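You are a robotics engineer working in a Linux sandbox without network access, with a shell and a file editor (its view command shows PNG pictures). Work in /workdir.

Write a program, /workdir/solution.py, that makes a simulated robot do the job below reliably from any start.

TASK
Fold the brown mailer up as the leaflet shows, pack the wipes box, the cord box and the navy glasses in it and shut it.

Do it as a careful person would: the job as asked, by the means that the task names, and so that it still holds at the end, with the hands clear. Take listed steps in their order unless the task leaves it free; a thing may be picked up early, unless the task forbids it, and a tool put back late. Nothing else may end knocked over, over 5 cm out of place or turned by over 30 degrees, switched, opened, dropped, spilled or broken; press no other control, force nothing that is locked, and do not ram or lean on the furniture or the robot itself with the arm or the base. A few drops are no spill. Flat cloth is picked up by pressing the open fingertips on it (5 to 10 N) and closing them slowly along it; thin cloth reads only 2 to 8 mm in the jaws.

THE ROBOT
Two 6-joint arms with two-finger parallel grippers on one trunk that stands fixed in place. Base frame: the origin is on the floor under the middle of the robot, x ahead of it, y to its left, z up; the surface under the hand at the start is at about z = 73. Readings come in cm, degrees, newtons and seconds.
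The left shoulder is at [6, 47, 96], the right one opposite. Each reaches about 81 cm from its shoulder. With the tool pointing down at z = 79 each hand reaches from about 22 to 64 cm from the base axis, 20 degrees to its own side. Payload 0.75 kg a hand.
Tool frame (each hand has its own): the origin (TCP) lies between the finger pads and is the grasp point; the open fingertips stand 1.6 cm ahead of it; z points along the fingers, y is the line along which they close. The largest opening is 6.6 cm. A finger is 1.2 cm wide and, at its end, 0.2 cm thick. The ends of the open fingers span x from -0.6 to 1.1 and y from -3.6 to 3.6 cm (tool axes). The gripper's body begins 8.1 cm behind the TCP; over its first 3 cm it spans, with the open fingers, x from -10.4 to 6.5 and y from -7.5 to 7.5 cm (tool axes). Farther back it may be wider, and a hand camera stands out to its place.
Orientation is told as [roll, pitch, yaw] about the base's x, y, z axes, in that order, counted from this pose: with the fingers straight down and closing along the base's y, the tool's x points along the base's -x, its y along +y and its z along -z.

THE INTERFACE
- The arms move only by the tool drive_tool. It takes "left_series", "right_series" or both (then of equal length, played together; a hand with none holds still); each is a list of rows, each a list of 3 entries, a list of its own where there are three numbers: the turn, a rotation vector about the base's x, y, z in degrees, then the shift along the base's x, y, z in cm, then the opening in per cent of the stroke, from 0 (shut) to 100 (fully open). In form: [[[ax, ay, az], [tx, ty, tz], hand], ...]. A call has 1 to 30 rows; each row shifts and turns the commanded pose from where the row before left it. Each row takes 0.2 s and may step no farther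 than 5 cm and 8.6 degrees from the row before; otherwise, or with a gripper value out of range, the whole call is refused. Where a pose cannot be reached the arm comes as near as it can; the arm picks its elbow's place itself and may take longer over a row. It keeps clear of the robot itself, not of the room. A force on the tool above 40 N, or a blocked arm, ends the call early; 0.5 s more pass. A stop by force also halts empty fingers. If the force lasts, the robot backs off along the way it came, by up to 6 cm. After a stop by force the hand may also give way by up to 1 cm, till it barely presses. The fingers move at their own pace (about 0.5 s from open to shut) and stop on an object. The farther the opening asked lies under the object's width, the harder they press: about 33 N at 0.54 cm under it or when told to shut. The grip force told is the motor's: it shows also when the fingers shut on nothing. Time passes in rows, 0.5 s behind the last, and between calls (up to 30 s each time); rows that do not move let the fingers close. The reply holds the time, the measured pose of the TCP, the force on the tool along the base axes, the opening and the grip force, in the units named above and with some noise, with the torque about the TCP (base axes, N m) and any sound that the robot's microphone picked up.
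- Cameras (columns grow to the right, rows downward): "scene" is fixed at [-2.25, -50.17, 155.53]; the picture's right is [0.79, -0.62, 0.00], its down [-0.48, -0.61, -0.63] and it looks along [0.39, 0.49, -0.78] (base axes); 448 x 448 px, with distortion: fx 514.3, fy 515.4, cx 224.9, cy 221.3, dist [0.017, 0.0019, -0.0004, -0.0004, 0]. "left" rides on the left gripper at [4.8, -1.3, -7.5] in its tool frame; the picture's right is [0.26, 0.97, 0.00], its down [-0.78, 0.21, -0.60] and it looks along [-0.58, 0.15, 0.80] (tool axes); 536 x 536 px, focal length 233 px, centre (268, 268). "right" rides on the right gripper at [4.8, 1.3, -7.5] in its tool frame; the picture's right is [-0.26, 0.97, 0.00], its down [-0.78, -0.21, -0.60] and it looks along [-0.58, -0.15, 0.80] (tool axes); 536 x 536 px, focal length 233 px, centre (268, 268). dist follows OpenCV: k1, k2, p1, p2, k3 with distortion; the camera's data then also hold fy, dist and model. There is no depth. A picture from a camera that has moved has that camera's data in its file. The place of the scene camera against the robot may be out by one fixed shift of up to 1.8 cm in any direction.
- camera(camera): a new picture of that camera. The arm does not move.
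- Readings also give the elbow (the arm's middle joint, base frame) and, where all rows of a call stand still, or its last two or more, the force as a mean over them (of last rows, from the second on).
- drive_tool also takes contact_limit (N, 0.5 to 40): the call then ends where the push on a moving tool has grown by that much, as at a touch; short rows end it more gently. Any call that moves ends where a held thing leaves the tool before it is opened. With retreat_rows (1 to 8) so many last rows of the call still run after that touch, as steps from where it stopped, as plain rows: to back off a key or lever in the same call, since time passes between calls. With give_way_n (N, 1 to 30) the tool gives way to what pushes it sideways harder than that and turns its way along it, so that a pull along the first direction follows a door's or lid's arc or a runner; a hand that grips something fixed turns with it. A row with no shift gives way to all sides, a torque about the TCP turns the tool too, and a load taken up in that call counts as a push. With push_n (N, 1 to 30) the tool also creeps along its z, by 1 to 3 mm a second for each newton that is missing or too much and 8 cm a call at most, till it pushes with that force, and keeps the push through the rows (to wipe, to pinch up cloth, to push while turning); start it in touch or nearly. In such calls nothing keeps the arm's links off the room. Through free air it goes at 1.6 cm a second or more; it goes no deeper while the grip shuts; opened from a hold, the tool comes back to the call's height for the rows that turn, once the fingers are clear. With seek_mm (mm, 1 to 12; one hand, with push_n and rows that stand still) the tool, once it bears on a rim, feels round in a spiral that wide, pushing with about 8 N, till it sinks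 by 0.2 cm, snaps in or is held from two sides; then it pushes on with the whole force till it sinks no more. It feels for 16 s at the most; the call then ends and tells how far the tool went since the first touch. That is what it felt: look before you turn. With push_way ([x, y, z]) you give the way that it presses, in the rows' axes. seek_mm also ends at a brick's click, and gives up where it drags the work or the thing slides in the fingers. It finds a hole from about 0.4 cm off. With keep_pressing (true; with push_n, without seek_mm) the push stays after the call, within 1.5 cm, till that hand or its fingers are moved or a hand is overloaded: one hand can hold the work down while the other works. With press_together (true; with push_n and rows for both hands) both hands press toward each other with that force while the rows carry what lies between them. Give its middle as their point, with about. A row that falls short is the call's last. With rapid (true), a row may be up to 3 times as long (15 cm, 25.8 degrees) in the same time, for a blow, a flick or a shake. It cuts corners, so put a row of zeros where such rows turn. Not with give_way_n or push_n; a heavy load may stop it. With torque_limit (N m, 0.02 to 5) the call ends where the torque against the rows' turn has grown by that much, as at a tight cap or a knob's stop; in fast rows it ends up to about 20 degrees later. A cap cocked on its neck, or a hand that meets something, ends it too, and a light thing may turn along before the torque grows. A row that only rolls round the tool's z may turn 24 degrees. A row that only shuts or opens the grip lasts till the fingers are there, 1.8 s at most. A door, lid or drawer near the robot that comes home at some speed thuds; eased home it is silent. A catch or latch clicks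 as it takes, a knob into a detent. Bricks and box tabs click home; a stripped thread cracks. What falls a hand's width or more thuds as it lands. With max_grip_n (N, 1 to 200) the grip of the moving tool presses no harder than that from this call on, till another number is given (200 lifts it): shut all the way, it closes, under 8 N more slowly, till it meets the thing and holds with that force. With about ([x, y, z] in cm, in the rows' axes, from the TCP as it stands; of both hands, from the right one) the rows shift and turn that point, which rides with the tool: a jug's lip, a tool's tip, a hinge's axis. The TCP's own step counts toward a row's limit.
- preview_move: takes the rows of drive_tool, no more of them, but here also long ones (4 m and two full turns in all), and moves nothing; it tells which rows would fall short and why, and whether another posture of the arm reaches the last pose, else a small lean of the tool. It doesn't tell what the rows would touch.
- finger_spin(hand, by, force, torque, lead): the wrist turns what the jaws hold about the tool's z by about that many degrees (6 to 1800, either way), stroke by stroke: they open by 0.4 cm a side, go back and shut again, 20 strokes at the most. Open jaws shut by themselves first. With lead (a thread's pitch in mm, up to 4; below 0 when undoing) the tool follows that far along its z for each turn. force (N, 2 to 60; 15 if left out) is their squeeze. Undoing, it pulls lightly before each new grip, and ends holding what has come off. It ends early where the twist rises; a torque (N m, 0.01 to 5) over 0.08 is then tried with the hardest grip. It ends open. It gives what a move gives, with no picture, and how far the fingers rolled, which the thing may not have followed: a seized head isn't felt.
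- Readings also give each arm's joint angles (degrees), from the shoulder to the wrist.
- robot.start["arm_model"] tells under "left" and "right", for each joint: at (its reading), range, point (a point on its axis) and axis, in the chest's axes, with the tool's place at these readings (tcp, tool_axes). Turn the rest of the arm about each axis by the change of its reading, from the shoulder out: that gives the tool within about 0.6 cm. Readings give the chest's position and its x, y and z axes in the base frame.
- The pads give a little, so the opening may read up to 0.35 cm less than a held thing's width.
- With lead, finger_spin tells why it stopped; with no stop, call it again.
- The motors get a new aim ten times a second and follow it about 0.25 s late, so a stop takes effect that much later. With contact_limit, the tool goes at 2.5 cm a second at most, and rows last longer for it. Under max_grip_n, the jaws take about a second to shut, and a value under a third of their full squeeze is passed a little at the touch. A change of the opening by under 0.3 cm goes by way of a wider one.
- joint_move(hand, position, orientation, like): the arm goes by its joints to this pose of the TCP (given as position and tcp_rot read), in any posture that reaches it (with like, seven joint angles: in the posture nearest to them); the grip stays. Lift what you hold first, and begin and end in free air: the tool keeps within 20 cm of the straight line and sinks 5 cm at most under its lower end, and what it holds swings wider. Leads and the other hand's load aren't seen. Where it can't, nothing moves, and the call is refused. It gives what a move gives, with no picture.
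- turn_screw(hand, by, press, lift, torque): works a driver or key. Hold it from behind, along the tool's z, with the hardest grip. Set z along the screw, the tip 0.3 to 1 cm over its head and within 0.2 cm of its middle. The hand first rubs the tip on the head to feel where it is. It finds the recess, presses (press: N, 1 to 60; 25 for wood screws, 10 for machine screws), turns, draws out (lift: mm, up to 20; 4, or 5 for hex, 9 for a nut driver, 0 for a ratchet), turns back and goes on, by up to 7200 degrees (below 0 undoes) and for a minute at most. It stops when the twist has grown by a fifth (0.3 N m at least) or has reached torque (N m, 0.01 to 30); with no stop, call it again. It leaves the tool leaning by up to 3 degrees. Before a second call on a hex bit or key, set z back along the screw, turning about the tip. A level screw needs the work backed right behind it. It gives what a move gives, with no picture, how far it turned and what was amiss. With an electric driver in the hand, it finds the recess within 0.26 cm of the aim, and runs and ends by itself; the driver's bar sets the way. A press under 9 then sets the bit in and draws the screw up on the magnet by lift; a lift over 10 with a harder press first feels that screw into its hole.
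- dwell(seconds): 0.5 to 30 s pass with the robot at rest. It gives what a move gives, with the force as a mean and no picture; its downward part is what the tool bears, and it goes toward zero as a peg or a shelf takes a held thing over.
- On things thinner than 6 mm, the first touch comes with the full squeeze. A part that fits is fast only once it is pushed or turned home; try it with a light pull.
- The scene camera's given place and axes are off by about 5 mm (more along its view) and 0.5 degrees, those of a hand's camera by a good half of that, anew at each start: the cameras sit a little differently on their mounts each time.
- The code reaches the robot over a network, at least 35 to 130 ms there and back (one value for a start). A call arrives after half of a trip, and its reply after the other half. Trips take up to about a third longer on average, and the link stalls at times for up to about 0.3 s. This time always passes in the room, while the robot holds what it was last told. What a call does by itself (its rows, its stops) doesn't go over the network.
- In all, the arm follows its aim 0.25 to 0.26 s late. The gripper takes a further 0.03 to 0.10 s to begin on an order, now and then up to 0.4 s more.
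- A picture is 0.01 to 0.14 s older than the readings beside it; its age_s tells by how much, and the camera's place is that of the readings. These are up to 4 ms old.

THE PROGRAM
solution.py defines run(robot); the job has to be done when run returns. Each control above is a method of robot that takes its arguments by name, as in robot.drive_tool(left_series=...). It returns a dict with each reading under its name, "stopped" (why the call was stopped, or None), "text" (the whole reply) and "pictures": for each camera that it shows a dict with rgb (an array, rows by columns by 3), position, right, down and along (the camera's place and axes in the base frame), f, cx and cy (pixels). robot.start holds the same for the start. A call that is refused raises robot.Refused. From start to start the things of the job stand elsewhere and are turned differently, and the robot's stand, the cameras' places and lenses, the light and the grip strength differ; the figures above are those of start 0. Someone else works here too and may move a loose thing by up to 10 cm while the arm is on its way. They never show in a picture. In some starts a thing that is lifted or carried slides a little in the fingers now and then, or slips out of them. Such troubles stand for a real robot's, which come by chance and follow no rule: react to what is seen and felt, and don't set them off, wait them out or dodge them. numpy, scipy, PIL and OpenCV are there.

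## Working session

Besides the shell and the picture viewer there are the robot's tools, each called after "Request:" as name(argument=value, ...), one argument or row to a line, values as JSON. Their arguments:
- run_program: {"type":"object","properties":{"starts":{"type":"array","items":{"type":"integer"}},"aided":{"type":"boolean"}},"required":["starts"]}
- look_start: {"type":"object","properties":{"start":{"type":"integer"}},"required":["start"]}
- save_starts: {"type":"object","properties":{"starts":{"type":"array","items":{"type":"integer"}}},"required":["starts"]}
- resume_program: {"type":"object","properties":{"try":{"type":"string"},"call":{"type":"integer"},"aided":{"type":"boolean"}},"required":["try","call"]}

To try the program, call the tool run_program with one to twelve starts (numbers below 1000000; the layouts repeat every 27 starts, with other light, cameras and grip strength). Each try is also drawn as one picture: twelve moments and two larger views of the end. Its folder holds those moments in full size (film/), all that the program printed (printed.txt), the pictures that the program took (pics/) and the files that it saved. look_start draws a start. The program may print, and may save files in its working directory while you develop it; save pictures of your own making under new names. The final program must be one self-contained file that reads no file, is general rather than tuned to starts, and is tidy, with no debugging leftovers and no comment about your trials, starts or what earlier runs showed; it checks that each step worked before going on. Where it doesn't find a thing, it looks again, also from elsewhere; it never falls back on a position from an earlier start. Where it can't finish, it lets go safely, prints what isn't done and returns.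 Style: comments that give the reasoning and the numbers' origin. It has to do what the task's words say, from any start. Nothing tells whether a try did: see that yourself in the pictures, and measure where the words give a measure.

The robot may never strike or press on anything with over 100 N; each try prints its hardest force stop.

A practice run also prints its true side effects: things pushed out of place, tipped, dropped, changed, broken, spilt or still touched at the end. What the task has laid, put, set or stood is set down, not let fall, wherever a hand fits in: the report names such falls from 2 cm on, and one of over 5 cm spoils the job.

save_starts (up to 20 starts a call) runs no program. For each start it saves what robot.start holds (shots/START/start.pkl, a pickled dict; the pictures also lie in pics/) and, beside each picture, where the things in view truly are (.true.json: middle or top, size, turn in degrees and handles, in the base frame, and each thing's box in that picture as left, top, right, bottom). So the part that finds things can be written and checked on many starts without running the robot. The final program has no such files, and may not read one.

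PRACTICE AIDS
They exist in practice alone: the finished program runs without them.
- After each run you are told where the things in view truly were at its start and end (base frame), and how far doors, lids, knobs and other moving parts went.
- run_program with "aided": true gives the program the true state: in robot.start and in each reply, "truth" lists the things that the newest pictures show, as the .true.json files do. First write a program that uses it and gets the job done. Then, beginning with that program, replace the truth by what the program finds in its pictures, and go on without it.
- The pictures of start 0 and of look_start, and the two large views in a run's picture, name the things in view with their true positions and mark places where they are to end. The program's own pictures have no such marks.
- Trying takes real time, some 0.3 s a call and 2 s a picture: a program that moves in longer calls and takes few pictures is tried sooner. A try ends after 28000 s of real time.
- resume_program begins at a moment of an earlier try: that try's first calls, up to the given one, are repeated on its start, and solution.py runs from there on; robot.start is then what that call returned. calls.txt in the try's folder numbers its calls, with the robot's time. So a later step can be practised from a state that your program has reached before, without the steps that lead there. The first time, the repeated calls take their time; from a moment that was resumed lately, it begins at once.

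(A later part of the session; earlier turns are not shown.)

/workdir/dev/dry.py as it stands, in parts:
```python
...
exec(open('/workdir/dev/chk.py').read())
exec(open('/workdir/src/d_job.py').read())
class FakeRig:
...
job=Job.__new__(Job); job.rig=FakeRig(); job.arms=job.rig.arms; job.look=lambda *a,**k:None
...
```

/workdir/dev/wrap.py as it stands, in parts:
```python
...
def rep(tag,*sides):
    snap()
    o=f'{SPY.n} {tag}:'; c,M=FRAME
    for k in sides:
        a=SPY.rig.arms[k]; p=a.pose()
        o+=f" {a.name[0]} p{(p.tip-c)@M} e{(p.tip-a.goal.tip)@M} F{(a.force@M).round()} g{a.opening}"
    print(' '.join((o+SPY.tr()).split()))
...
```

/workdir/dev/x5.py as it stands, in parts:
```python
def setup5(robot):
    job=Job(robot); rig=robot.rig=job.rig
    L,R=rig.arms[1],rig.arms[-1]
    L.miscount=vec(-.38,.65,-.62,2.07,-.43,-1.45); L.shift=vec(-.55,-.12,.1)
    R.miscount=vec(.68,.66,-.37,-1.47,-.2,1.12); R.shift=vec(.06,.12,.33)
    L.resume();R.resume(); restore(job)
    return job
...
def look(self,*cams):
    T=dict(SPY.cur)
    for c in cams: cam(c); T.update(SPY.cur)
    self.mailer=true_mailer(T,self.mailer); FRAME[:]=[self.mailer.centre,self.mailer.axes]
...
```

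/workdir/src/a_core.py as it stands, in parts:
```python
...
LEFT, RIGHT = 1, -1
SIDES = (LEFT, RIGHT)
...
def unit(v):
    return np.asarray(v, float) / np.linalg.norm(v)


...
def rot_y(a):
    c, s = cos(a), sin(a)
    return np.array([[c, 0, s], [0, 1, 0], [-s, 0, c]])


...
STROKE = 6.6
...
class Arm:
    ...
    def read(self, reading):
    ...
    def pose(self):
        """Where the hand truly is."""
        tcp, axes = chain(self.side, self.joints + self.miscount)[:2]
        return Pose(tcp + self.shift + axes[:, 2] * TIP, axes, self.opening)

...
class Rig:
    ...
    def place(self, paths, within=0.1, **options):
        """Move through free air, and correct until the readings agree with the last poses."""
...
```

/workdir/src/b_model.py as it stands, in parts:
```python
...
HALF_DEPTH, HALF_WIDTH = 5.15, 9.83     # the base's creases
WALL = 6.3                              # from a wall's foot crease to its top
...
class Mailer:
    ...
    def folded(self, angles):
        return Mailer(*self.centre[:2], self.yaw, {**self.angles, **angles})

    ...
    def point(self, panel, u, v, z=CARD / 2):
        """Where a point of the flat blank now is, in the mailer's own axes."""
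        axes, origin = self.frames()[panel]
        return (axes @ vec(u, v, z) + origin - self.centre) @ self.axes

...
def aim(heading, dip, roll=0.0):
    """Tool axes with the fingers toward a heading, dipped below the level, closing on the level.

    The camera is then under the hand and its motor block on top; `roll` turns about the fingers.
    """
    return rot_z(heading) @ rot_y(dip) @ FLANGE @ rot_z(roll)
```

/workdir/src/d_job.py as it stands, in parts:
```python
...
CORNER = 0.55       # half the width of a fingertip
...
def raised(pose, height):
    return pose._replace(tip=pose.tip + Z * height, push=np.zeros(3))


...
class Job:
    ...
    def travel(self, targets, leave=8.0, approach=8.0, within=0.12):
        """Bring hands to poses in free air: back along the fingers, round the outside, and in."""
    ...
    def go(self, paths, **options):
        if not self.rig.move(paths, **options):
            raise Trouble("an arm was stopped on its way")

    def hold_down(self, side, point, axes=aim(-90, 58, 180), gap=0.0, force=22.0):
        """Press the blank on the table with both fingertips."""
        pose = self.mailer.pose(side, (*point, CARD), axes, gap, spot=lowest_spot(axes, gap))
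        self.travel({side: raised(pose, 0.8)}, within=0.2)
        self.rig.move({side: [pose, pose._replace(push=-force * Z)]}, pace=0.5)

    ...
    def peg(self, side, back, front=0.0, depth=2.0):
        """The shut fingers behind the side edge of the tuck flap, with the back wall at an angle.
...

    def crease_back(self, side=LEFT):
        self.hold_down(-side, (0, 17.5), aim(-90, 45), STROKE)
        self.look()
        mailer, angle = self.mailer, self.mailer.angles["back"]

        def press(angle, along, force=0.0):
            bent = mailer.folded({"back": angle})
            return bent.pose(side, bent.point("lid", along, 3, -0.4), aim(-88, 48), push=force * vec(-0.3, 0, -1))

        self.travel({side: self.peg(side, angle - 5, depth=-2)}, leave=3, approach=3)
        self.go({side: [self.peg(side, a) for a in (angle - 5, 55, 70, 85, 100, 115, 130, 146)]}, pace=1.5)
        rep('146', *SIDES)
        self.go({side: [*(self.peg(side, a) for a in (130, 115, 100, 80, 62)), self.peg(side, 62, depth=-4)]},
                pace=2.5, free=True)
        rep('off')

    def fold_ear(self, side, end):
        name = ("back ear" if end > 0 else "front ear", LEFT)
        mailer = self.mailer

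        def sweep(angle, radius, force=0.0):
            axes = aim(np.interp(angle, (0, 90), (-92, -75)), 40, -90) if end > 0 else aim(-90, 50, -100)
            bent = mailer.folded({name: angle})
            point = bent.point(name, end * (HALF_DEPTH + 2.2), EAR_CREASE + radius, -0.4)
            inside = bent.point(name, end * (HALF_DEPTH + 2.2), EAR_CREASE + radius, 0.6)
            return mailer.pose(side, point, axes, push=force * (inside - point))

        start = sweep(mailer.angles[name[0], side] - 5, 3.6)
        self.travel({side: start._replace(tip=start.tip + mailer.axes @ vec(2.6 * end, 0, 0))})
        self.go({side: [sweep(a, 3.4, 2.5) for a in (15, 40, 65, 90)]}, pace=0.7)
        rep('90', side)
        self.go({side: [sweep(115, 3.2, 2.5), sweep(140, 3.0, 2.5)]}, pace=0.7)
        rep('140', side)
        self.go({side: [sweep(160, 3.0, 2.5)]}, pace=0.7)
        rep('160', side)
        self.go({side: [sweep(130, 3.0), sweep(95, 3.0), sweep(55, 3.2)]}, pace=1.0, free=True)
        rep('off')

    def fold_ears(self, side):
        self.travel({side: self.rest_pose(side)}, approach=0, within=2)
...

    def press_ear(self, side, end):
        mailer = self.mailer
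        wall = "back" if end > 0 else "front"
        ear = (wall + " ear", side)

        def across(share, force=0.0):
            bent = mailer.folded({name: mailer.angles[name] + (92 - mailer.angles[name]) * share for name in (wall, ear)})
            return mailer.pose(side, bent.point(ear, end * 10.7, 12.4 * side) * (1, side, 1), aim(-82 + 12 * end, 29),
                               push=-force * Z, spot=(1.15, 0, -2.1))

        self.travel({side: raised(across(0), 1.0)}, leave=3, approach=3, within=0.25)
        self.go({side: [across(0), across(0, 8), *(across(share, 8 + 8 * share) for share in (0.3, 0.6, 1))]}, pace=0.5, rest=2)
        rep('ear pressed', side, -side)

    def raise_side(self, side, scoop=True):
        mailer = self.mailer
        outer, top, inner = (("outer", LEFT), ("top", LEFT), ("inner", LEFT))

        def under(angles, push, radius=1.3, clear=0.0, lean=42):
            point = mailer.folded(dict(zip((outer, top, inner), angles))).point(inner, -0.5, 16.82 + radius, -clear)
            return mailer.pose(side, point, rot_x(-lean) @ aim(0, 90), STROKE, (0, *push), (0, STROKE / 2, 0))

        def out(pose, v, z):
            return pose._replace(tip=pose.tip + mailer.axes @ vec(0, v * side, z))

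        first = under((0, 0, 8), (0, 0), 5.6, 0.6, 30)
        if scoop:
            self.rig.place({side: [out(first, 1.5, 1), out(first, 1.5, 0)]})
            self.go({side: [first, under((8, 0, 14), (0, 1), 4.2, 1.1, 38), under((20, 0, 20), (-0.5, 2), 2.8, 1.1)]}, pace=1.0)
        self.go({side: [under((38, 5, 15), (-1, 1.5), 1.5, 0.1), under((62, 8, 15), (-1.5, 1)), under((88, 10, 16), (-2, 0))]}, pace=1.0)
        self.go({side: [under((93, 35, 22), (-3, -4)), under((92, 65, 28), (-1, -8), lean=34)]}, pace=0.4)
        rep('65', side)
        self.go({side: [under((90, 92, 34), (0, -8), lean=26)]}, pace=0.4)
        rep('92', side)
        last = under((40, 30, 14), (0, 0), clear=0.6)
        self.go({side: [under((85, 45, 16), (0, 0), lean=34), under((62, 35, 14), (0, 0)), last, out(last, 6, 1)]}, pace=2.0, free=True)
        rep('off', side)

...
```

Request:
resume_program(
  try="033_start5",
  call=144,
  aided=true,
)

```text
start 5: the program ran to its end; ended at 363 s after 30 calls; force stops 0; side effects: order box left inner is still touched; order box right back ear is still touched; picture: runs/039_start5/film.png
truly, at the start (base frame, cm): brown mailer middle [33.8, 1.3, 73.1], turned -87.0 degrees; wipes box middle [56.7, -19.9, 73.8], turned 136.0 degrees; brown mailer inside top [34.2, 1.4, 73.3], turned -87.0 degrees; cord box middle [57.9, 21.3, 73.8], turned 0.0 degrees; navy glasses middle [33.9, -26.8, 74.3], turned -11.0 degrees; brown mailer left outer wall middle [33.1, 14.3, 73.1], turned to -0.0 degrees (shut 90.0, open 0.0); brown mailer left back ear middle [41.3, 13.5, 73.1], turned to 0.0 degrees (shut 90.0, open 0.0); brown mailer left wall top middle [32.9, 17.8, 73.1], turned to -0.0 degrees (shut 90.0,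 open 0.0); brown mailer back wall middle [42.1, 1.8, 73.1], turned to -0.0 degrees (shut 90.0, open 0.0); brown mailer left front ear middle [25.0, 12.6, 73.1], turned to -0.0 degrees (shut 90.0, open 0.0); brown mailer front wall middle [25.5, 0.9, 73.1], turned to -0.0 degrees (shut 90.0, open 0.0); navy glasses right temple middle [33.5, -25.9, 73.8], turned to 87.6 degrees (shut 88.0, open 0.0); brown mailer left inner wall middle [32.7, 21.2, 73.1], turned to -0.0 degrees (shut 90.0, open 0.0); navy glasses left temple middle [34.5, -26.0, 73.2], turned to 85.0 degrees (shut 85.0, open 0.0); brown mailer left lid wing middle [49.6, 13.2, 73.1], turned to 0.0 degrees (shut 90.0, open 0.0); orange sunglasses middle [39.6, -44.9, 73.9], turned -87.0 degrees
truly, at the end (base frame, cm): brown mailer middle [34.7, 0.1, 73.2], turned -95.0 degrees; wipes box middle [56.7, -19.9, 73.8], turned 136.0 degrees; brown mailer inside top [35.1, 0.1, 73.3], turned -95.0 degrees; cord box middle [57.9, 21.3, 73.8], turned 0.0 degrees; navy glasses middle [33.9, -26.8, 74.3], turned -11.0 degrees; brown mailer left wall top middle [35.6, 10.0, 79.7], turned to 54.9 degrees (shut 90.0, open 0.0); brown mailer left inner wall middle [35.4, 7.5, 77.8], turned to 81.4 degrees (shut 90.0, open 0.0); brown mailer left front ear middle [31.4, 10.0, 76.8], turned to 88.1 degrees (shut 90.0, open 0.0); brown mailer right back ear middle [37.9, -10.1, 76.7], turned to 78.3 degrees (shut 90.0, open 0.0); brown mailer left outer wall middle [35.6, 10.1, 76.3], turned to 87.0 degrees (shut 90.0, open 0.0); brown mailer right lid wing middle [41.3, -11.5, 84.0], turned to -0.0 degrees (shut 90.0, open 0.0); brown mailer left back ear middle [39.6, 9.3, 76.8], turned to 88.2 degrees (shut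 90.0, open 0.0); brown mailer right outer wall middle [33.5, -12.8, 73.2], turned to 0.4 degrees (shut 90.0, open 0.0); brown mailer right front ear middle [29.6, -9.0, 76.8], turned to 88.3 degrees (shut 90.0, open 0.0); brown mailer lid middle [42.3, -0.6, 84.0], turned to 16.9 degrees (shut 90.0, open 0.0); brown mailer back wall middle [40.9, -0.4, 76.1], turned to 69.8 degrees (shut 90.0, open 0.0)
truly, parts that move: brown mailer left outer wall turns from 90 (shut) to 0 (open) degrees: -0 at the start, -0 to 89.6 on the way, 87 at the end; brown mailer left back ear turns from 90 (shut) to 0 (open) degrees: 0 at the start, 0 to 89.3 on the way, 88.2 at the end; brown mailer left wall top turns from 90 (shut) to 0 (open) degrees: -0 at the start, -0 to 77.5 on the way, 54.9 at the end; brown mailer back wall turns from 90 (shut) to 0 (open) degrees: -0 at the start, -0 to 69.8 on the way, 69.8 at the end; brown mailer left front ear turns from 90 (shut) to 0 (open) degrees: -0 at the start, -0 to 89.3 on the way, 88.1 at the end; brown mailer front wall turns from 90 (shut) to 0 (open) degrees: -0 at the start, -0 to 68.3 on the way, 68.3 at the end; navy glasses right temple turns from 88 (shut) to 0 (open) degrees: 87.6 at the start, 87.6 to 87.6 on the way, 87.6 at the end; brown mailer left inner wall turns from 90 (shut) to 0 (open) degrees: -0 at the start, -0 to 111.7 on the way, 81.4 at the end
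148 50: l p[-1.56 10.02 7.38] e[-0.03 -0.07 -0.11] F[-1. 2. 1.] g3.4 | M[34.8, 0.1, 73.1] -5 t0 bw=61 fw=66 lbe=89 lfe=89 liw=20 llw=-7 low=90 lwt=43 rbe=76 rfe=88
149 116: l p[-1.52 9.17 6. ] e[ 0.02 0.13 -0.15] F[1. 1. 6.] g2.12 | M[34.8, 0.1, 73.1] -5 t0 bw=61 fw=66 lbe=88 lfe=88 liw=41 llw=-7 low=87 lwt=75 rbe=76 rfe=88
156 ear pressed: r p[-4.52 -5.69 6.46] e[-2.31 1.3 0.87] F[-10. -1. 28.] g0.0 l p[-1.61 9.08 5.9 ] e[-0.07 0.1 -0.24] F[2. 0. 6.] g2.15 | M[34.8, 0.1, 73.1] -4 t0 bw=61 fw=68 lbe=88 lfe=88 liw=42 llw=-7 low=87 lwt=76 rbe=76 rfe=118
157 let go: l p[-1.66 9.07 5.89] e[-0.13 0.09 -0.26] F[1. 1. 6.] g2.15 | M[34.8, 0.1, 73.1] -4 t0 fw=68 lbe=88 lfe=88 liw=45 llw=-7 low=87 lwt=75 rbe=76 rfe=89
161 ear pressed: r p[ 5.39 -7.98 6.73] e[ 2.53 -0.86 1.14] F[ 8. -1. 22.] g0.0 l p[-1.58 9.05 5.86] e[-0.15 0.08 -0.29] F[-0. 1. 6.] g2.15 | M[34.7, 0.1, 73.1] -5 t0 bw=68 lbe=88 lfe=88 liw=46 low=87 lwt=75 l=17 rbe=76 rfe=88
165 pressed: l p[-1.74 9.06 4.99] e[-0.2 -0.04 -0.34] F[ 2. -2. 10.] g1.9 | M[34.7, 0.1, 73.1] -5 t0 bw=69 lbe=89 lfe=89 liw=79 low=88 lwt=70 l=17 rbe=77 rfe=88
166 gap 1.5: l p[-1.96 9.16 4.65] e[-0.42 0.07 -0.68] F[ 2. -2. 6.] g1.55 | M[34.7, 0.1, 73.1] -5 t0 bw=69 lbe=89 lfe=89 liw=98 low=89 lwt=64 l=17 rbe=77 rfe=88
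167 gap 0.7: l p[-2. 9.24 4.61] e[-0.46 0.14 -0.73] F[ 1. -1. 8.] g1.2 | M[34.7, 0.1, 73.1] -5 t0 bw=69 lbe=89 lfe=89 liw=106 low=89 lwt=62 l=17 rbe=77 rfe=88
168 lean 6: l p[-1.99 9.24 4.67] e[-0.45 -0.25 -0.41] F[-1. 0. 4.] g1.15 | M[34.7, 0.1, 73.1] -5 t0 bw=69 lbe=89 lfe=89 liw=109 low=89 lwt=60 l=17 rbe=77 rfe=88
169 lean 0: l p[-2. 9.28 4.69] e[-0.46 -0.2 -0.45] F[-2. 1. 5.] g1.15 | M[34.7, 0.1, 73.1] -5 t0 bw=69 lbe=89 lfe=89 liw=110 low=90 lwt=59 l=17 rbe=77 rfe=88
170 lean -4: l p[-1.95 9.35 4.68] e[-0.41 -0.12 -0.49] F[-2. 1. 4.] g1.2 | M[34.7, 0.1, 73.1] -5 t0 bw=69 lbe=89 lfe=89 liw=112 low=90 lwt=59 l=17 rbe=77 rfe=88
174 open: l p[-1.44 9.22 5.37] e[ 0.1 -0.26 0.24] F[ 1. -3. -0.] g3.05 | M[34.7, 0.1, 73.2] -5 t0 bw=70 lbe=88 lfe=88 liw=81 low=87 lwt=55 l=17 rbe=78 rfe=88
```

```bash
cd /workdir
grep -v "^  #" runs/020_start5/printed.txt | cut -c1-200; grep -v "^  #" runs/022_start5/printed.txt | cut -c1-200 | head -30
```

```text
44 135: l p[1.32 4.73 5.36] e[ 0. -0.24 0.04] F[-4. 1. 3.] g6.6 | M[37.7, 0.6, 73.1] 1 t0 bw=24 fw=132 l=14 rwt=1
45 off: | M[37.7, 0.6, 73.1] 1 t0 bw=24 fw=66 l=14 rwt=1
46 135 hard: l p[1.96 5.35 4.68] e[ 0.52 0.39 -0.53] F[-4. -3. 8.] g6.6 | M[37.7, 0.6, 73.1] 1 t0 bw=24 fw=142 lfe=-14 l=14 rfe=-14
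47 off: | M[37.7, 0.6, 73.1] 1 t0 bw=24 fw=78 l=14 rwt=1
50 look {'front': 78, 'back': 24, 'lid': 14}: | M[37.7, 0.6, 73.1] 1 t0 bw=24 fw=78 l=14
60 146: l p[-10.5 6.23 8.33] e[ 0.17 -0.24 0.39] F[ 2. -1. 6.] g0.0 r p[ 0.35 -17.05 0.96] e[0.42 0.29 0.27] F[-1. 1. 27.] g6.35 | M[37.8, 0.9, 73.2] 1 t0 fw=78 l=30 rbe=-1 riw=2 tf=5
61 off: | M[37.8, 0.9, 73.2] 1 t0 bw=67 fw=78 l=16 rbe=-1 riw=2 tf=2
64 look {'front': 78, 'back': 67, 'lid': 16}: | M[37.8, 0.9, 73.2] 1 t0 rbe=-1 riw=2 rwt=-1 tf=2
74 90: l p[1.08 7.4 4.08] e[-1.83 -2.63 0.57] F[ 1. 0. -1.] g0.0 | M[38.0, 0.7, 73.1] 0 t0 bw=66 fw=78 lbe=43 rbe=-1 rwt=-1
75 140: l p[2.41 5.26 3.62] e[-1.46 -2.28 0.51] F[-1. 1. 1.] g0.0 | M[38.0, 0.7, 73.1] 0 t0 bw=66 fw=78 lbe=43 l=16 rbe=-1 rwt=-1
76 160: l p[3.05 4.59 3.18] e[-1.56 -2.26 0.4 ] F[-1. 2. 2.] g0.0 | M[38.0, 0.7, 73.1] 0 t0 bw=66 fw=78 lbe=43 l=16 rbe=-1 rwt=-1
77 off: | M[38.0, 0.7, 73.1] 0 t0 bw=66 fw=78 lbe=43 rbe=-1 rwt=-1
83 90: l p[-2.38 9.98 3.05] e[-0.09 -0.05 0.03] F[-2. 4. 1.] g0.0 | M[38.0, 0.7, 73.1] 0 t0 bw=66 fw=85 lbe=43 lfe=84 rbe=-1 rwt=-1
84 140: l p[-3.55 7.45 2.89] e[-0.23 -0.09 0.09] F[0. 2. 1.] g0.0 | M[38.0, 0.7, 73.1] 0 t0 bw=66 fw=66 lbe=43 lfe=140 rbe=-1 rwt=-1
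85 160: l p[-4.5 6.81 2.56] e[-0.39 -0.04 -0.06] F[ 2. -1. 2.] g0.0 | M[38.0, 0.7, 73.1] 0 t0 bw=66 fw=63 lbe=43 lfe=163 rbe=-1 rwt=-1
86 off: | M[38.0, 0.7, 73.1] 0 t0 bw=66 fw=63 lbe=43 lfe=83 rbe=-1 rwt=-1
89 look {'front': 63, 'back': 66, 'lid': 16, 'back ear1': 43, 'front ear1': 83}: | M[38.0, 0.7, 73.1] 0 t0 bw=66 fw=63 lfe=83 rbe=-1 riw=1 rwt=-1
89 ABORT ('back ear', 1) only 42.9: l p[-3.45 11.82 2.78] e[0. 0. 0.] F[ 1. -1. -2.] g0.0 r p[-1.52 -5.58 0.4 ] e[ 0.08 -0.15 -0.19] F[ 1. -2. 25.] g0.0 | M[38.0, 0.7, 73.1] 0 t0 bw=66 fw=63 lfe=83 rb
114 92: r p[-5.69 -6.79 5.38] e[0.33 0.21 0.19] F[-5. -3. 1.] g0.0 | M[37.4, 0.5, 73.1] 11 t0 bw=50 fw=79 lbe=61 lfe=70 rbe=76 rfe=88
119 100: r p[ 2.54 -8.25 17.3 ] e[ 2.19 -1.93 0.47] F[ 6. -6. -1.] g0.0 | M[34.8, 0.0, 73.3] -4 t1 bw=64 fw=67 lbe=60 lfe=62 llw=-22 low=2 l=38 tf=3
120 off: | M[34.7, 0.0, 73.1] -5 t0 bw=67 fw=67 lbe=60 lfe=61 llw=-7 l=17 tf=2
124 look {'front': 62, 'back': 49, 'lid': 15, 'back ear1': 61, 'front ear1': 63, 'wing1': -7, 'back ear-1': 76, 'front ear-1': 88}: | M[34.7, 0.0, 73.1] -5 t0 lfe=63 llw=-7 rbe=76
124 ABORT back only 49.2: l p[-3.82 20.6 15.25] e[0. 0. 0.] F[ 1. 0. -2.] g6.6 r p[ 4. -20.29 15.39] e[0. 0. 0.] F[ 1. -0. -2.] g6.6 | M[34.7, 0.0, 73.1] -5 t0 lfe=63 llw=-7 rbe=76
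```

```bash
cd /workdir && cat > dev/e22.py <<'E'
def main(robot):
    self=job=setup5(robot); job.look('scene'); side=1; mailer=job.mailer
    def hook(angle, force=0.0, clear=0.0):
        radius, depth = (WALL, 1.2) if angle < 105 else (5.2, 0)
        edge = mailer.folded({"front": angle}).point("front", -HALF_DEPTH - radius, 5.5, 0)
        return mailer.pose(side, edge - clear * X, rot_y(-4 - 0.15 * min(angle,135)) @ aim(-90, 75, 180), STROKE,
                           force * unit((np.interp(angle,(135,165),(1,0.2)), 0, np.interp(angle, (20, 90, 135), (0.4, 0, -1.5)))),
                           (-CORNER, STROKE / 2 + 0.1, -depth))
    self.rig.place({side:[raised(hook(62,clear=0.8),3),hook(62,clear=0.8)]})
    for a,f in((148,12),(154,16),(160,20),(166,25)):
        self.go({side: [hook(80, 2), hook(95, 3), hook(115, 4), hook(135, 5), hook(a, f)]}, pace=0.8, rest=2); rep(f'{a}',side)
        self.go({side: [hook(135), hook(110), hook(85), hook(62, clear=0.8)]}, pace=1.5, free=True); rep('off')
    job.look('scene','left')
E
./mk e22 20 50
```

```text
(no output)
```

Request:
resume_program(
  try="020_start5",
  call=50,
  aided=true,
)

```text
start 5: the program ran to its end; ended at 145 s after 14 calls; force stops 0; side effects: order box is still touched; picture: runs/040_start5/film.png
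truly, at the start (base frame, cm): brown mailer middle [33.8, 1.3, 73.1], turned -87.0 degrees; wipes box middle [56.7, -19.9, 73.8], turned 136.0 degrees; brown mailer inside top [34.2, 1.4, 73.3], turned -87.0 degrees; cord box middle [57.9, 21.3, 73.8], turned 0.0 degrees; navy glasses middle [33.9, -26.8, 74.3], turned -11.0 degrees; brown mailer left outer wall middle [33.1, 14.3, 73.1], turned to -0.0 degrees (shut 90.0, open 0.0); brown mailer left back ear middle [41.3, 13.5, 73.1], turned to 0.0 degrees (shut 90.0, open 0.0); brown mailer left wall top middle [32.9, 17.8, 73.1], turned to -0.0 degrees (shut 90.0, open 0.0); brown mailer back wall middle [42.1, 1.8, 73.1], turned to -0.0 degrees (shut 90.0, open 0.0); brown mailer left front ear middle [25.0, 12.6, 73.1], turned to -0.0 degrees (shut 90.0, open 0.0); brown mailer front wall middle [25.5, 0.9, 73.1], turned to -0.0 degrees (shut 90.0, open 0.0); navy glasses right temple middle [33.5, -25.9, 73.8], turned to 87.6 degrees (shut 88.0, open 0.0); brown mailer left inner wall middle [32.7, 21.2, 73.1], turned to -0.0 degrees (shut 90.0, open 0.0); navy glasses left temple middle [34.5, -26.0, 73.2], turned to 85.0 degrees (shut 85.0, open 0.0); brown mailer left lid wing middle [49.6, 13.2, 73.1], turned to 0.0 degrees (shut 90.0, open 0.0); orange sunglasses middle [39.6, -44.9, 73.9], turned -87.0 degrees
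truly, at the end (base frame, cm): brown mailer middle [37.7, 0.6, 73.1], turned -89.0 degrees; wipes box middle [56.7, -19.9, 73.8], turned 136.0 degrees; brown mailer inside top [38.1, 0.6, 73.3], turned -89.0 degrees; cord box middle [57.9, 21.3, 73.8], turned 0.0 degrees; navy glasses middle [33.9, -26.8, 74.3], turned -11.0 degrees; brown mailer back wall middle [45.8, 0.8, 74.4], turned to 23.8 degrees (shut 90.0, open 0.0); brown mailer front wall middle [32.7, 0.5, 76.3], turned to 91.9 degrees (shut 90.0, open 0.0); brown mailer left front ear middle [31.0, 11.7, 76.2], turned to -39.1 degrees (shut 90.0, open 0.0); brown mailer right back ear middle [45.9, -11.0, 74.4], turned to 0.0 degrees (shut 90.0, open 0.0); brown mailer right outer wall middle [38.0, -12.4, 73.2], turned to 0.1 degrees (shut 90.0, open 0.0); brown mailer left outer wall middle [37.5, 13.6, 73.2], turned to 0.2 degrees (shut 90.0, open 0.0); brown mailer right front ear middle [31.5, -10.8, 76.2], turned to -39.1 degrees (shut 90.0, open 0.0); brown mailer lid middle [52.6, 0.9, 78.7], turned to 13.6 degrees (shut 90.0, open 0.0); brown mailer left wall top middle [37.4, 17.1, 73.2], turned to 0.2 degrees (shut 90.0, open 0.0); brown mailer left back ear middle [45.4, 12.5, 74.4], turned to 0.0 degrees (shut 90.0, open 0.0); brown mailer right lid wing middle [52.9, -10.1, 78.7], turned to 0.1 degrees (shut 90.0, open 0.0)
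truly, parts that move: brown mailer left outer wall turns from 90 (shut) to 0 (open) degrees: -0 at the start, -0 to 2.6 on the way, 0.2 at the end; brown mailer left back ear turns from 90 (shut) to 0 (open) degrees: 0 at the start, 0 to 0.3 on the way, 0 at the end; brown mailer left wall top turns from 90 (shut) to 0 (open) degrees: -0 at the start, -0 to 0.3 on the way, 0.2 at the end; brown mailer back wall turns from 90 (shut) to 0 (open) degrees: -0 at the start, -0 to 60.9 on the way, 23.8 at the end; brown mailer left front ear turns from 90 (shut) to 0 (open) degrees: -0 at the start, -78.9 to 0.1 on the way, -39.1 at the end; brown mailer front wall turns from 90 (shut) to 0 (open) degrees: -0 at the start, -0 to 162 on the way, 91.9 at the end; navy glasses right temple turns from 88 (shut) to 0 (open) degrees: 87.6 at the start, 87.6 to 87.6 on the way, 87.6 at the end; brown mailer left inner wall turns from 90 (shut) to 0 (open) degrees: -0 at the start, -0 to -0 on the way, -0 at the end
55 148: l p[2.03 5.01 4.55] e[-0.19 0.04 -0.01] F[-7. 4. 16.] g6.58 | M[37.7, 0.6, 73.1] 1 t0 bw=24 fw=145 lfe=-21 l=14 rfe=-21
56 off: | M[37.7, 0.6, 73.1] 1 t0 bw=24 fw=81 lfe=-8 l=14 rfe=-8
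57 154: l p[2.43 4.99 4.18] e[-0.07 0.02 0.09] F[-8. 4. 19.] g6.55 | M[37.7, 0.6, 73.1] 1 t0 bw=24 fw=150 lfe=-38 l=14 rfe=-38
58 off: | M[37.7, 0.6, 73.1] 1 t0 bw=24 fw=84 lfe=-20 l=14 rfe=-20
59 160: l p[2.5 5.28 3.16] e[-0.22 0.31 -0.43] F[-7. 4. 22.] g6.5 | M[37.7, 0.6, 73.1] 1 t0 bw=24 fw=160 lfe=-74 l=14 rfe=-74
60 off: | M[37.7, 0.6, 73.1] 1 t0 bw=24 fw=88 lfe=-35 l=14 rfe=-35
61 166: l p[2.47 5.39 2.99] e[-0.43 0.42 -0.09] F[-10. 8. 30.] g6.5 | M[37.7, 0.6, 73.1] 1 t0 bw=24 fw=162 lfe=-79 l=14 rfe=-79
62 off: | M[37.7, 0.6, 73.1] 1 t0 bw=24 fw=92 lfe=-39 l=14 rfe=-39
```

```bash
cd /workdir
python3 dev/dry.py "m=Mailer(38,0,0,{'back':66,'front':90,'lid':15})
ways=[(m.folded({'back':a}),lambda ax,a=a:m.pose(1,m.folded({'back':a}).point('back',10.2,5.8,-0.3),ax,0)) for a in (62,90)]
search(ways,(-140,-130,-120),(25,35,45),range(-180,180,30))
for o in ((-130,35,-90),(-130,35,-60),(-130,35,0)): chk(str(o),ways[0][0],{1:ways[0][1](aim(*o))})
m2=m.folded({'back':160,'lid':-55,('back ear',1):-75,('back ear',-1):-75})
for o in ((-110,65,-90),(-110,65,-140),(-130,60,-90),(-130,60,-120)): chk(str(o),m2,{1:m.pose(1,m2.point('back',10.2,5.8,0),aim(*o),0)})
"
```

```text
0.3 (-120, 25, 30) [-26  67  56 -67  80 151] [-27  61  65 -68  78 155]
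0.1 (-120, 25, 0) [-26  67  56 -67  80 121] [-27  61  65 -68  78 125]
0.0 (-120, 25, 120) [ -26   67   56  -67   80 -119] [ -27   61   65  -68   78 -115]
-0.1 (-130, 35, 30) [-28  70  41 -53  87 144] [-29  63  54 -54  83 148]
-0.4 (-120, 35, 120) [ -28   62   58  -58   75 -124] [ -29   57   67  -60   72 -120]
-0.7 (-130, 35, 60) [-28  70  41 -53  87 174] [-29  63  54 -54  83 178]
-0.8 (-120, 25, 90) [ -26   67   56  -67   80 -149] [ -26   67   56  -67   80 -149]
-0.9 (-130, 35, -60) [-28  70  41 -53  87  54] [-28  70  41 -53  87  54]
(-130, 35, -90): [l q[-28 70 41 -53 87 24]!! fin+1/back=0.0 fin-1/back=-0.4 fin+1/lid=0.1 fin-1/lid=-1.6 rail/lid=0.1 rail/tuck=0.0 cam/wing=-1.7 fin-1/wing=-2.5 rail/wing=-1.3]
(-130, 35, -60): [l q[-28 70 41 -53 87 54]!! fin-1/back=-0.4 fin-1/lid=-1.5 rail/lid=0.4 rail/tuck=1.0 cam/wing=0.3 fin-1/wing=-2.3 rail/wing=-1.3]
(-130, 35, 0): [l q[-28 70 41 -53 87 114]!! fin-1/back=-0.4 block/lid=0.9 fin-1/lid=-1.3 block/tuck=-1.5 block/wing=0.9 fin-1/wing=-2.4 rail/wing=-1.3]
(-110, 65, -90): [l q[-43 44 86 -33 46 0] cam/lid=0.3 rail/lid=1.0 cam/tuck=0.9 rail/tuck=0.4 cam/wing=-0.7]
(-110, 65, -140): [l q[-43 44 86 -33 46 -50] cam/lid=0.1 fin+1/lid=-0.0 cam/tuck=-0.9 fin+1/back ear=-0.2 fin+1/wing=-1.0 rail/wing=0.0]
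(-130, 60, -90): [l q[-40 50 75 -35 60 19] rail/tuck=0.8 fin+1/back ear=-0.5 cam/wing=0.2]
(-130, 60, -120): [l q[-40 50 75 -35 60 -11] cam/lid=0.1 cam/tuck=0.6 cam/wing=0.4]
```

```bash
cd /workdir && python3 dev/dry.py "m=Mailer(38,0,0,{'back':66,'front':90,'lid':15})
m2=m.folded({'back':160,'lid':-55,('back ear',1):-75,('back ear',-1):-75})
for o in ((-125,60,0),(-135,60,0),(-145,60,0),(-125,62,-30),(-125,62,-50)): chk(str(o),m2,{1:m.pose(1,m2.point('back',11.0,5,0),aim(*o),0),-1:m.pose(-1,m2.point('lid',23.4,8.1,1.5),aim(-92,27),0,spot=(0,0,-2))})
for a,o,c in ((62,(-108,32,0),2.5),(75,(-108,32,0),1),(100,(-112,38,0),.2),(120,(-118,50,-15),.2),(135,(-125,60,-30),.2)): m3=m.folded({'back':a}); chk(str((a,o)),m3,{1:m.pose(1,m3.point('back',11.0,5,-c),aim(*o),0)})
m2=m2.folded({'lid':-13}); chk('peg',m2,{-1:m.pose(-1,m2.point('lid',23.4,8.1,2.2),aim(-92,27),0,spot=(0,0,-2))})
"
```

```text
(-125, 60, 0): [l q[-41 48 79 -37 56 105] rail/lid=0.8 fin-1/lid=0.0 block/tuck=0.2 rail/wing=0.3] [r q[ 38 26 121 105 48 -143] fin-1/tuck=-0.6] hands 8.6 block/tip
(-135, 60, 0): [l q[-41 51 72 -34 64 111] block/tuck=-0.5 rail/wing=1.0] [r q[ 38 26 121 105 48 -143] fin-1/tuck=-0.6] hands 8.4 block/tip
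(-145, 60, 0): [l q[-41 55 65 -31 71 116] block/tuck=-0.7] [r q[ 38 26 121 105 48 -143] fin-1/tuck=-0.6] hands 8.4 block/tip
(-125, 62, -30): [l q[-42 47 78 -34 56 73] rail/lid=0.3 rail/tuck=-1.4 rail/wing=0.5] [r q[ 38 26 121 105 48 -143] fin-1/tuck=-0.6] hands 8.4 block/tip
(-125, 62, -50): [l q[-42 47 78 -34 56 53] rail/lid=0.4 fin-1/lid=-2.0 rail/tuck=-2.4 rail/wing=0.6 cam/wing=0.4] [r q[ 38 26 121 105 48 -143] fin-1/tuck=-0.6] hands 10.3 block/fin-1
(62, (-108, 32, 0)): [l q[-27 61 64 -67 66 117] block/lid=1.2 block/tuck=0.0 block/wing=0.5 rail/wing=-1.9 fin-1/wing=-2.5]
(75, (-108, 32, 0)): [l q[-28 55 73 -69 63 120] fin-1/lid=-1.7 block/tuck=0.6 rail/wing=-1.4 fin-1/wing=-2.6]
(100, (-112, 38, 0)): [l q[-31 50 79 -63 61 118] fin-1/back=0.0 fin-1/lid=0.0 rail/wing=-0.1]
(120, (-118, 50, -15)): [l q[-36 47 78 -48 59 94]]
(135, (-125, 60, -30)): [l q[-40 47 75 -35 60 73]]
peg: [r q[ 46 33 130 126 53 -165] fin-1/tuck=-0.1]
```

```bash
cd /workdir && python3 - <<'E'
s=open('src/d_job.py').read()
i=s.index('    def crease_back('); j=s.index('    def fold_ear(')
s=s[:i]+'''    def crease_back(self, side=LEFT):
        self.hold_down(-side, (0, 17.5), aim(-90, 45), STROKE)
        self.look()
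        angle = self.mailer.angles["back"]
        self.travel({side: self.peg(side, angle - 5, depth=-2)}, leave=3, approach=3)
        self.go({side: [self.peg(side, a) for a in (angle - 5, 55, 70, 85, 100, 115, 130, 140)]}, pace=1.5)
        rep('140', *SIDES)
        self.go({side: [*(self.peg(side, a) for a in (130, 115, 100, 85, 70)), self.peg(side, 68, depth=-4)]},
                pace=2.5, free=True)
        rep('off')

    def press_back(self, side=LEFT):
        self.look()
        mailer = self.mailer

        def press(angle, force=0.0, clear=0.0):
            v, heading, dip, roll = (np.interp(angle, (75, 100, 120, 140), row) for row in (
                (7.6, 6.8, 5.5, 5.5), (-110, -114, -122, -135), (32, 38, 48, 58), (0, 0, -6, -12)))
            axes = aim(heading, dip, roll)
            return mailer.pose(side, mailer.folded({"back": angle}).point("back", 10.6, v, -0.25) + clear * X, axes,
                               push=force * unit((-1, 0, np.interp(angle, (90, 135, 160), (0, -1.5, -3)))))

        def behind_lid(angle, depth=2.0, clear=0.0):
            point = mailer.folded({"back": 158, "lid": angle}).point("lid", 23.4, 8.1, 1.5 + clear)
            return mailer.pose(-side, point, aim(-94, 27), spot=(0, 0, -depth))

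        self.travel({side: press(64, clear=1.8)}, leave=3, approach=7, within=0.3)
        self.go({side: [press(75, 1, 0.8), press(100, 2), press(120, 3), press(135, 5), press(146, 14), press(160, 21)]},
                pace=0.8, rest=2)
        rep('160', side)
        self.travel({-side: behind_lid(-14, -1, 0.8)}, approach=5, within=0.3)
        self.go({-side: [behind_lid(-14, 2, 0.8), behind_lid(-35), behind_lid(-54)]}, pace=1.5)
        rep('lid', *SIDES)
        self.go({-side: [behind_lid(-35), behind_lid(-14, 2, 0.8), behind_lid(-14, -6, 0.8)]}, pace=2.5, free=True)
        rep('lid off', side)
        self.go({side: [press(150, 4), press(135, 2), press(120, 1), press(100), press(78, clear=1.2)]}, pace=1.2, free=True)
        rep('off', side)

'''+s[j:]
i=s.index('    def press_ear('); j=s.index('    def raise_side(')
s=s[:i]+s[j:]
open('src/d_job.py','w').write(s)
E
cat > dev/e23.py <<'E'
def main(robot):
    self=job=setup5(robot); job.look(); side=1
    self.go({side:[raised(self.arms[side].goal,4)]},free=True)
    job.crease_back(); job.look('scene'); rep('look')
    job.press_back(); job.look('scene','left','right'); rep('look')
E
./mk e23 40 62; python3 dev/dry.py "start(Mailer(38,0,0,{'back':158,'front':90,'lid':-13,('back ear',1):-75,('back ear',-1):-75,('front ear',1):-39,('front ear',-1):-39})); job.hold_down(-1, (0, 17.5), aim(-90, 45), STROKE); job.press_back()" | cut -c1-200 | sed 's/\[l q[^]]*\][^]]*\]//' | tail -22 | head -16
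```

```text
[0.9 5.5 3.5]:  [r q[ 25 37 119 88 40 -145]] hands 17.5 block/block
[0.2 5.5 2.4]:  [r q[ 25 37 119 88 40 -145]] hands 17.4 block/block
-- 160
[ 0. -17.1 0.7]:  [r q[ 25 37 119 88 40 -145]] hands 17.4 block/block
[ 0. -22.8 6.3]:  [r q[ 16 25 125 75 45 -137]] hands 23.5 block/block
[ -5.6 -18.1 8.4]:  [r q[ 22 23 132 90 51 -148]] hands 20.3 block/tip
[-11.2 -13.4 10.5]:  [r q[ 33 22 139 109 55 -160]] hands 19.0 block/tip
[-11.6 -9. 8.2]:  [r q[ 41 28 134 117 53 -162]] hands 16.6 block/fin-1
[-11.7 -6.3 6.9]:  [r q[ 45 32 129 121 52 -163] fin-1/tuck=-0.3] hands 14.4 block/rail
[-8.5 -6.3 10.9]:  [r q[ 41 27 125 110 49 -150]] hands 12.0 block/fin-1
[-5. -6.3 12.9]:  [r q[ 37 26 119 101 49 -141]] hands 9.3 block/tip
-- lid
[-8.5 -6.3 10.9]:  [r q[ 41 27 125 110 49 -150]] hands 12.0 block/fin-1
[-11.7 -6.3 6.9]:  [r q[ 45 32 129 121 52 -163] fin-1/tuck=-0.3] hands 14.4 block/rail
[-11.2 -13.4 10.5]:  [r q[ 33 22 139 109 55 -160]] hands 19.0 block/tip
-- lid off
```

Request:
resume_program(
  try="040_start5",
  call=62,
  aided=true,
)

```text
start 5: the program ran to its end; ended at 201 s after 23 calls; force stops 0; side effects: none; picture: runs/041_start5/film.png
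truly, at the start (base frame, cm): brown mailer middle [33.8, 1.3, 73.1], turned -87.0 degrees; wipes box middle [56.7, -19.9, 73.8], turned 136.0 degrees; brown mailer inside top [34.2, 1.4, 73.3], turned -87.0 degrees; cord box middle [57.9, 21.3, 73.8], turned 0.0 degrees; navy glasses middle [33.9, -26.8, 74.3], turned -11.0 degrees; brown mailer left outer wall middle [33.1, 14.3, 73.1], turned to -0.0 degrees (shut 90.0, open 0.0); brown mailer left back ear middle [41.3, 13.5, 73.1], turned to 0.0 degrees (shut 90.0, open 0.0); brown mailer left wall top middle [32.9, 17.8, 73.1], turned to -0.0 degrees (shut 90.0, open 0.0); brown mailer back wall middle [42.1, 1.8, 73.1], turned to -0.0 degrees (shut 90.0, open 0.0); brown mailer left front ear middle [25.0, 12.6, 73.1], turned to -0.0 degrees (shut 90.0, open 0.0); brown mailer front wall middle [25.5, 0.9, 73.1], turned to -0.0 degrees (shut 90.0, open 0.0); navy glasses right temple middle [33.5, -25.9, 73.8], turned to 87.6 degrees (shut 88.0, open 0.0); brown mailer left inner wall middle [32.7, 21.2, 73.1], turned to -0.0 degrees (shut 90.0, open 0.0); navy glasses left temple middle [34.5, -26.0, 73.2], turned to 85.0 degrees (shut 85.0, open 0.0); brown mailer left lid wing middle [49.6, 13.2, 73.1], turned to 0.0 degrees (shut 90.0, open 0.0); orange sunglasses middle [39.6, -44.9, 73.9], turned -87.0 degrees
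truly, at the end (base frame, cm): brown mailer middle [36.9, 1.1, 73.1], turned -85.0 degrees; wipes box middle [56.7, -19.9, 73.8], turned 136.0 degrees; brown mailer inside top [37.3, 1.1, 73.3], turned -85.0 degrees; cord box middle [57.9, 21.3, 73.8], turned 0.0 degrees; navy glasses middle [33.9, -26.8, 74.3], turned -11.0 degrees; brown mailer left back ear middle [42.2, 13.0, 76.1], turned to -27.8 degrees (shut 90.0, open 0.0); brown mailer left lid wing middle [42.6, 12.6, 84.2], turned to 1.5 degrees (shut 90.0, open 0.0); brown mailer back wall middle [42.1, 1.5, 76.3], turned to 88.8 degrees (shut 90.0, open 0.0); brown mailer lid middle [43.6, 1.6, 84.2], turned to -15.7 degrees (shut 90.0, open 0.0); brown mailer right front ear middle [30.8, -10.7, 75.9], turned to -37.9 degrees (shut 90.0, open 0.0); brown mailer left outer wall middle [35.8, 14.0, 73.2], turned to 0.1 degrees (shut 90.0, open 0.0); brown mailer left wall top middle [35.6, 17.5, 73.2], turned to 0.2 degrees (shut 90.0, open 0.0); brown mailer tuck flap middle [45.9, 1.8, 91.7], turned to -0.8 degrees (shut 90.0, open 0.0); brown mailer right outer wall middle [37.9, -11.9, 73.2], turned to 0.2 degrees (shut 90.0, open 0.0); brown mailer right wall top middle [38.2, -15.4, 73.2], turned to -0.9 degrees (shut 90.0, open 0.0); brown mailer right inner wall middle [38.5, -18.7, 73.2], turned to 0.8 degrees (shut 90.0, open 0.0)
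truly, parts that move: brown mailer left outer wall turns from 90 (shut) to 0 (open) degrees: -0 at the start, -0.6 to 0.2 on the way, 0.1 at the end; brown mailer left back ear turns from 90 (shut) to 0 (open) degrees: 0 at the start, -54.7 to 0 on the way, -27.8 at the end; brown mailer left wall top turns from 90 (shut) to 0 (open) degrees: -0 at the start, -0 to 0.3 on the way, 0.2 at the end; brown mailer back wall turns from 90 (shut) to 0 (open) degrees: -0 at the start, -0 to 156.4 on the way, 88.8 at the end; brown mailer left front ear turns from 90 (shut) to 0 (open) degrees: -0 at the start, -78.9 to -0 on the way, -38.8 at the end; brown mailer front wall turns from 90 (shut) to 0 (open) degrees: -0 at the start, -0 to 162 on the way, 80 at the end; navy glasses right temple turns from 88 (shut) to 0 (open) degrees: 87.6 at the start, 87.6 to 87.6 on the way, 87.6 at the end; brown mailer left inner wall turns from 90 (shut) to 0 (open) degrees: -0 at the start, -0 to 0.1 on the way, 0 at the end
73 140: l p[-9.56 6.27 9.77] e[ 0.07 -0.2 0.19] F[ 1. -1. 2.] g0.0 r p[ 0.5 -17.02 0.96] e[0.49 0.29 0.27] F[-1. -1. 27.] g6.6 | M[37.8, 0.8, 73.2] 1 t0 fw=92 lfe=-39 l=26 rbe=-1 riw=2 tf=1
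74 off: | M[37.8, 0.8, 73.2] 1 t0 bw=64 fw=92 l=16 rbe=-1 riw=1 tf=1
75 look: | M[37.8, 0.8, 73.2] 1 t0 fw=92 l=16 rbe=-1 riw=1 tf=1
78 160: l p[0.8 5.69 3.19] e[0.64 0.19 0.8 ] F[ 7. 3. 33.] g0.0 | M[37.5, 0.8, 73.1] 2 t0 bw=143 fw=91 lbe=-11 l=9 rbe=-11 riw=1
80 lid: l p[0.39 5.77 2.72] e[0.22 0.27 0.33] F[ 6. 0. 25.] g0.0 r p[-4.94 -6.67 12.26] e[ 0.07 -0.35 -0.62] F[-2. -3. -4.] g0.0 | M[37.3, 0.9, 73.1] 1 t0 bw=151 fw=80 lbe=-37 lfe=-39 l=-45 rbe=-37
81 lid off: l p[0.16 5.76 2.34] e[-0.01 0.26 -0.05] F[ 6. 1. 21.] g0.0 | M[37.3, 0.9, 73.1] 1 t0 bw=156 fw=80 lbe=-55 lfe=-39 l=-18
82 off: l p[7.92 7.71 5.33] e[0. 0. 0.] F[-2. 2. 1.] g0.0 | M[36.9, 1.1, 73.1] 5 t0 bw=89 lbe=-28 llw=2 l=-16
85 look: | M[36.9, 1.1, 73.1] 5 t0 bw=89 lbe=-28 llw=2 l=-16 rfe=-38
```

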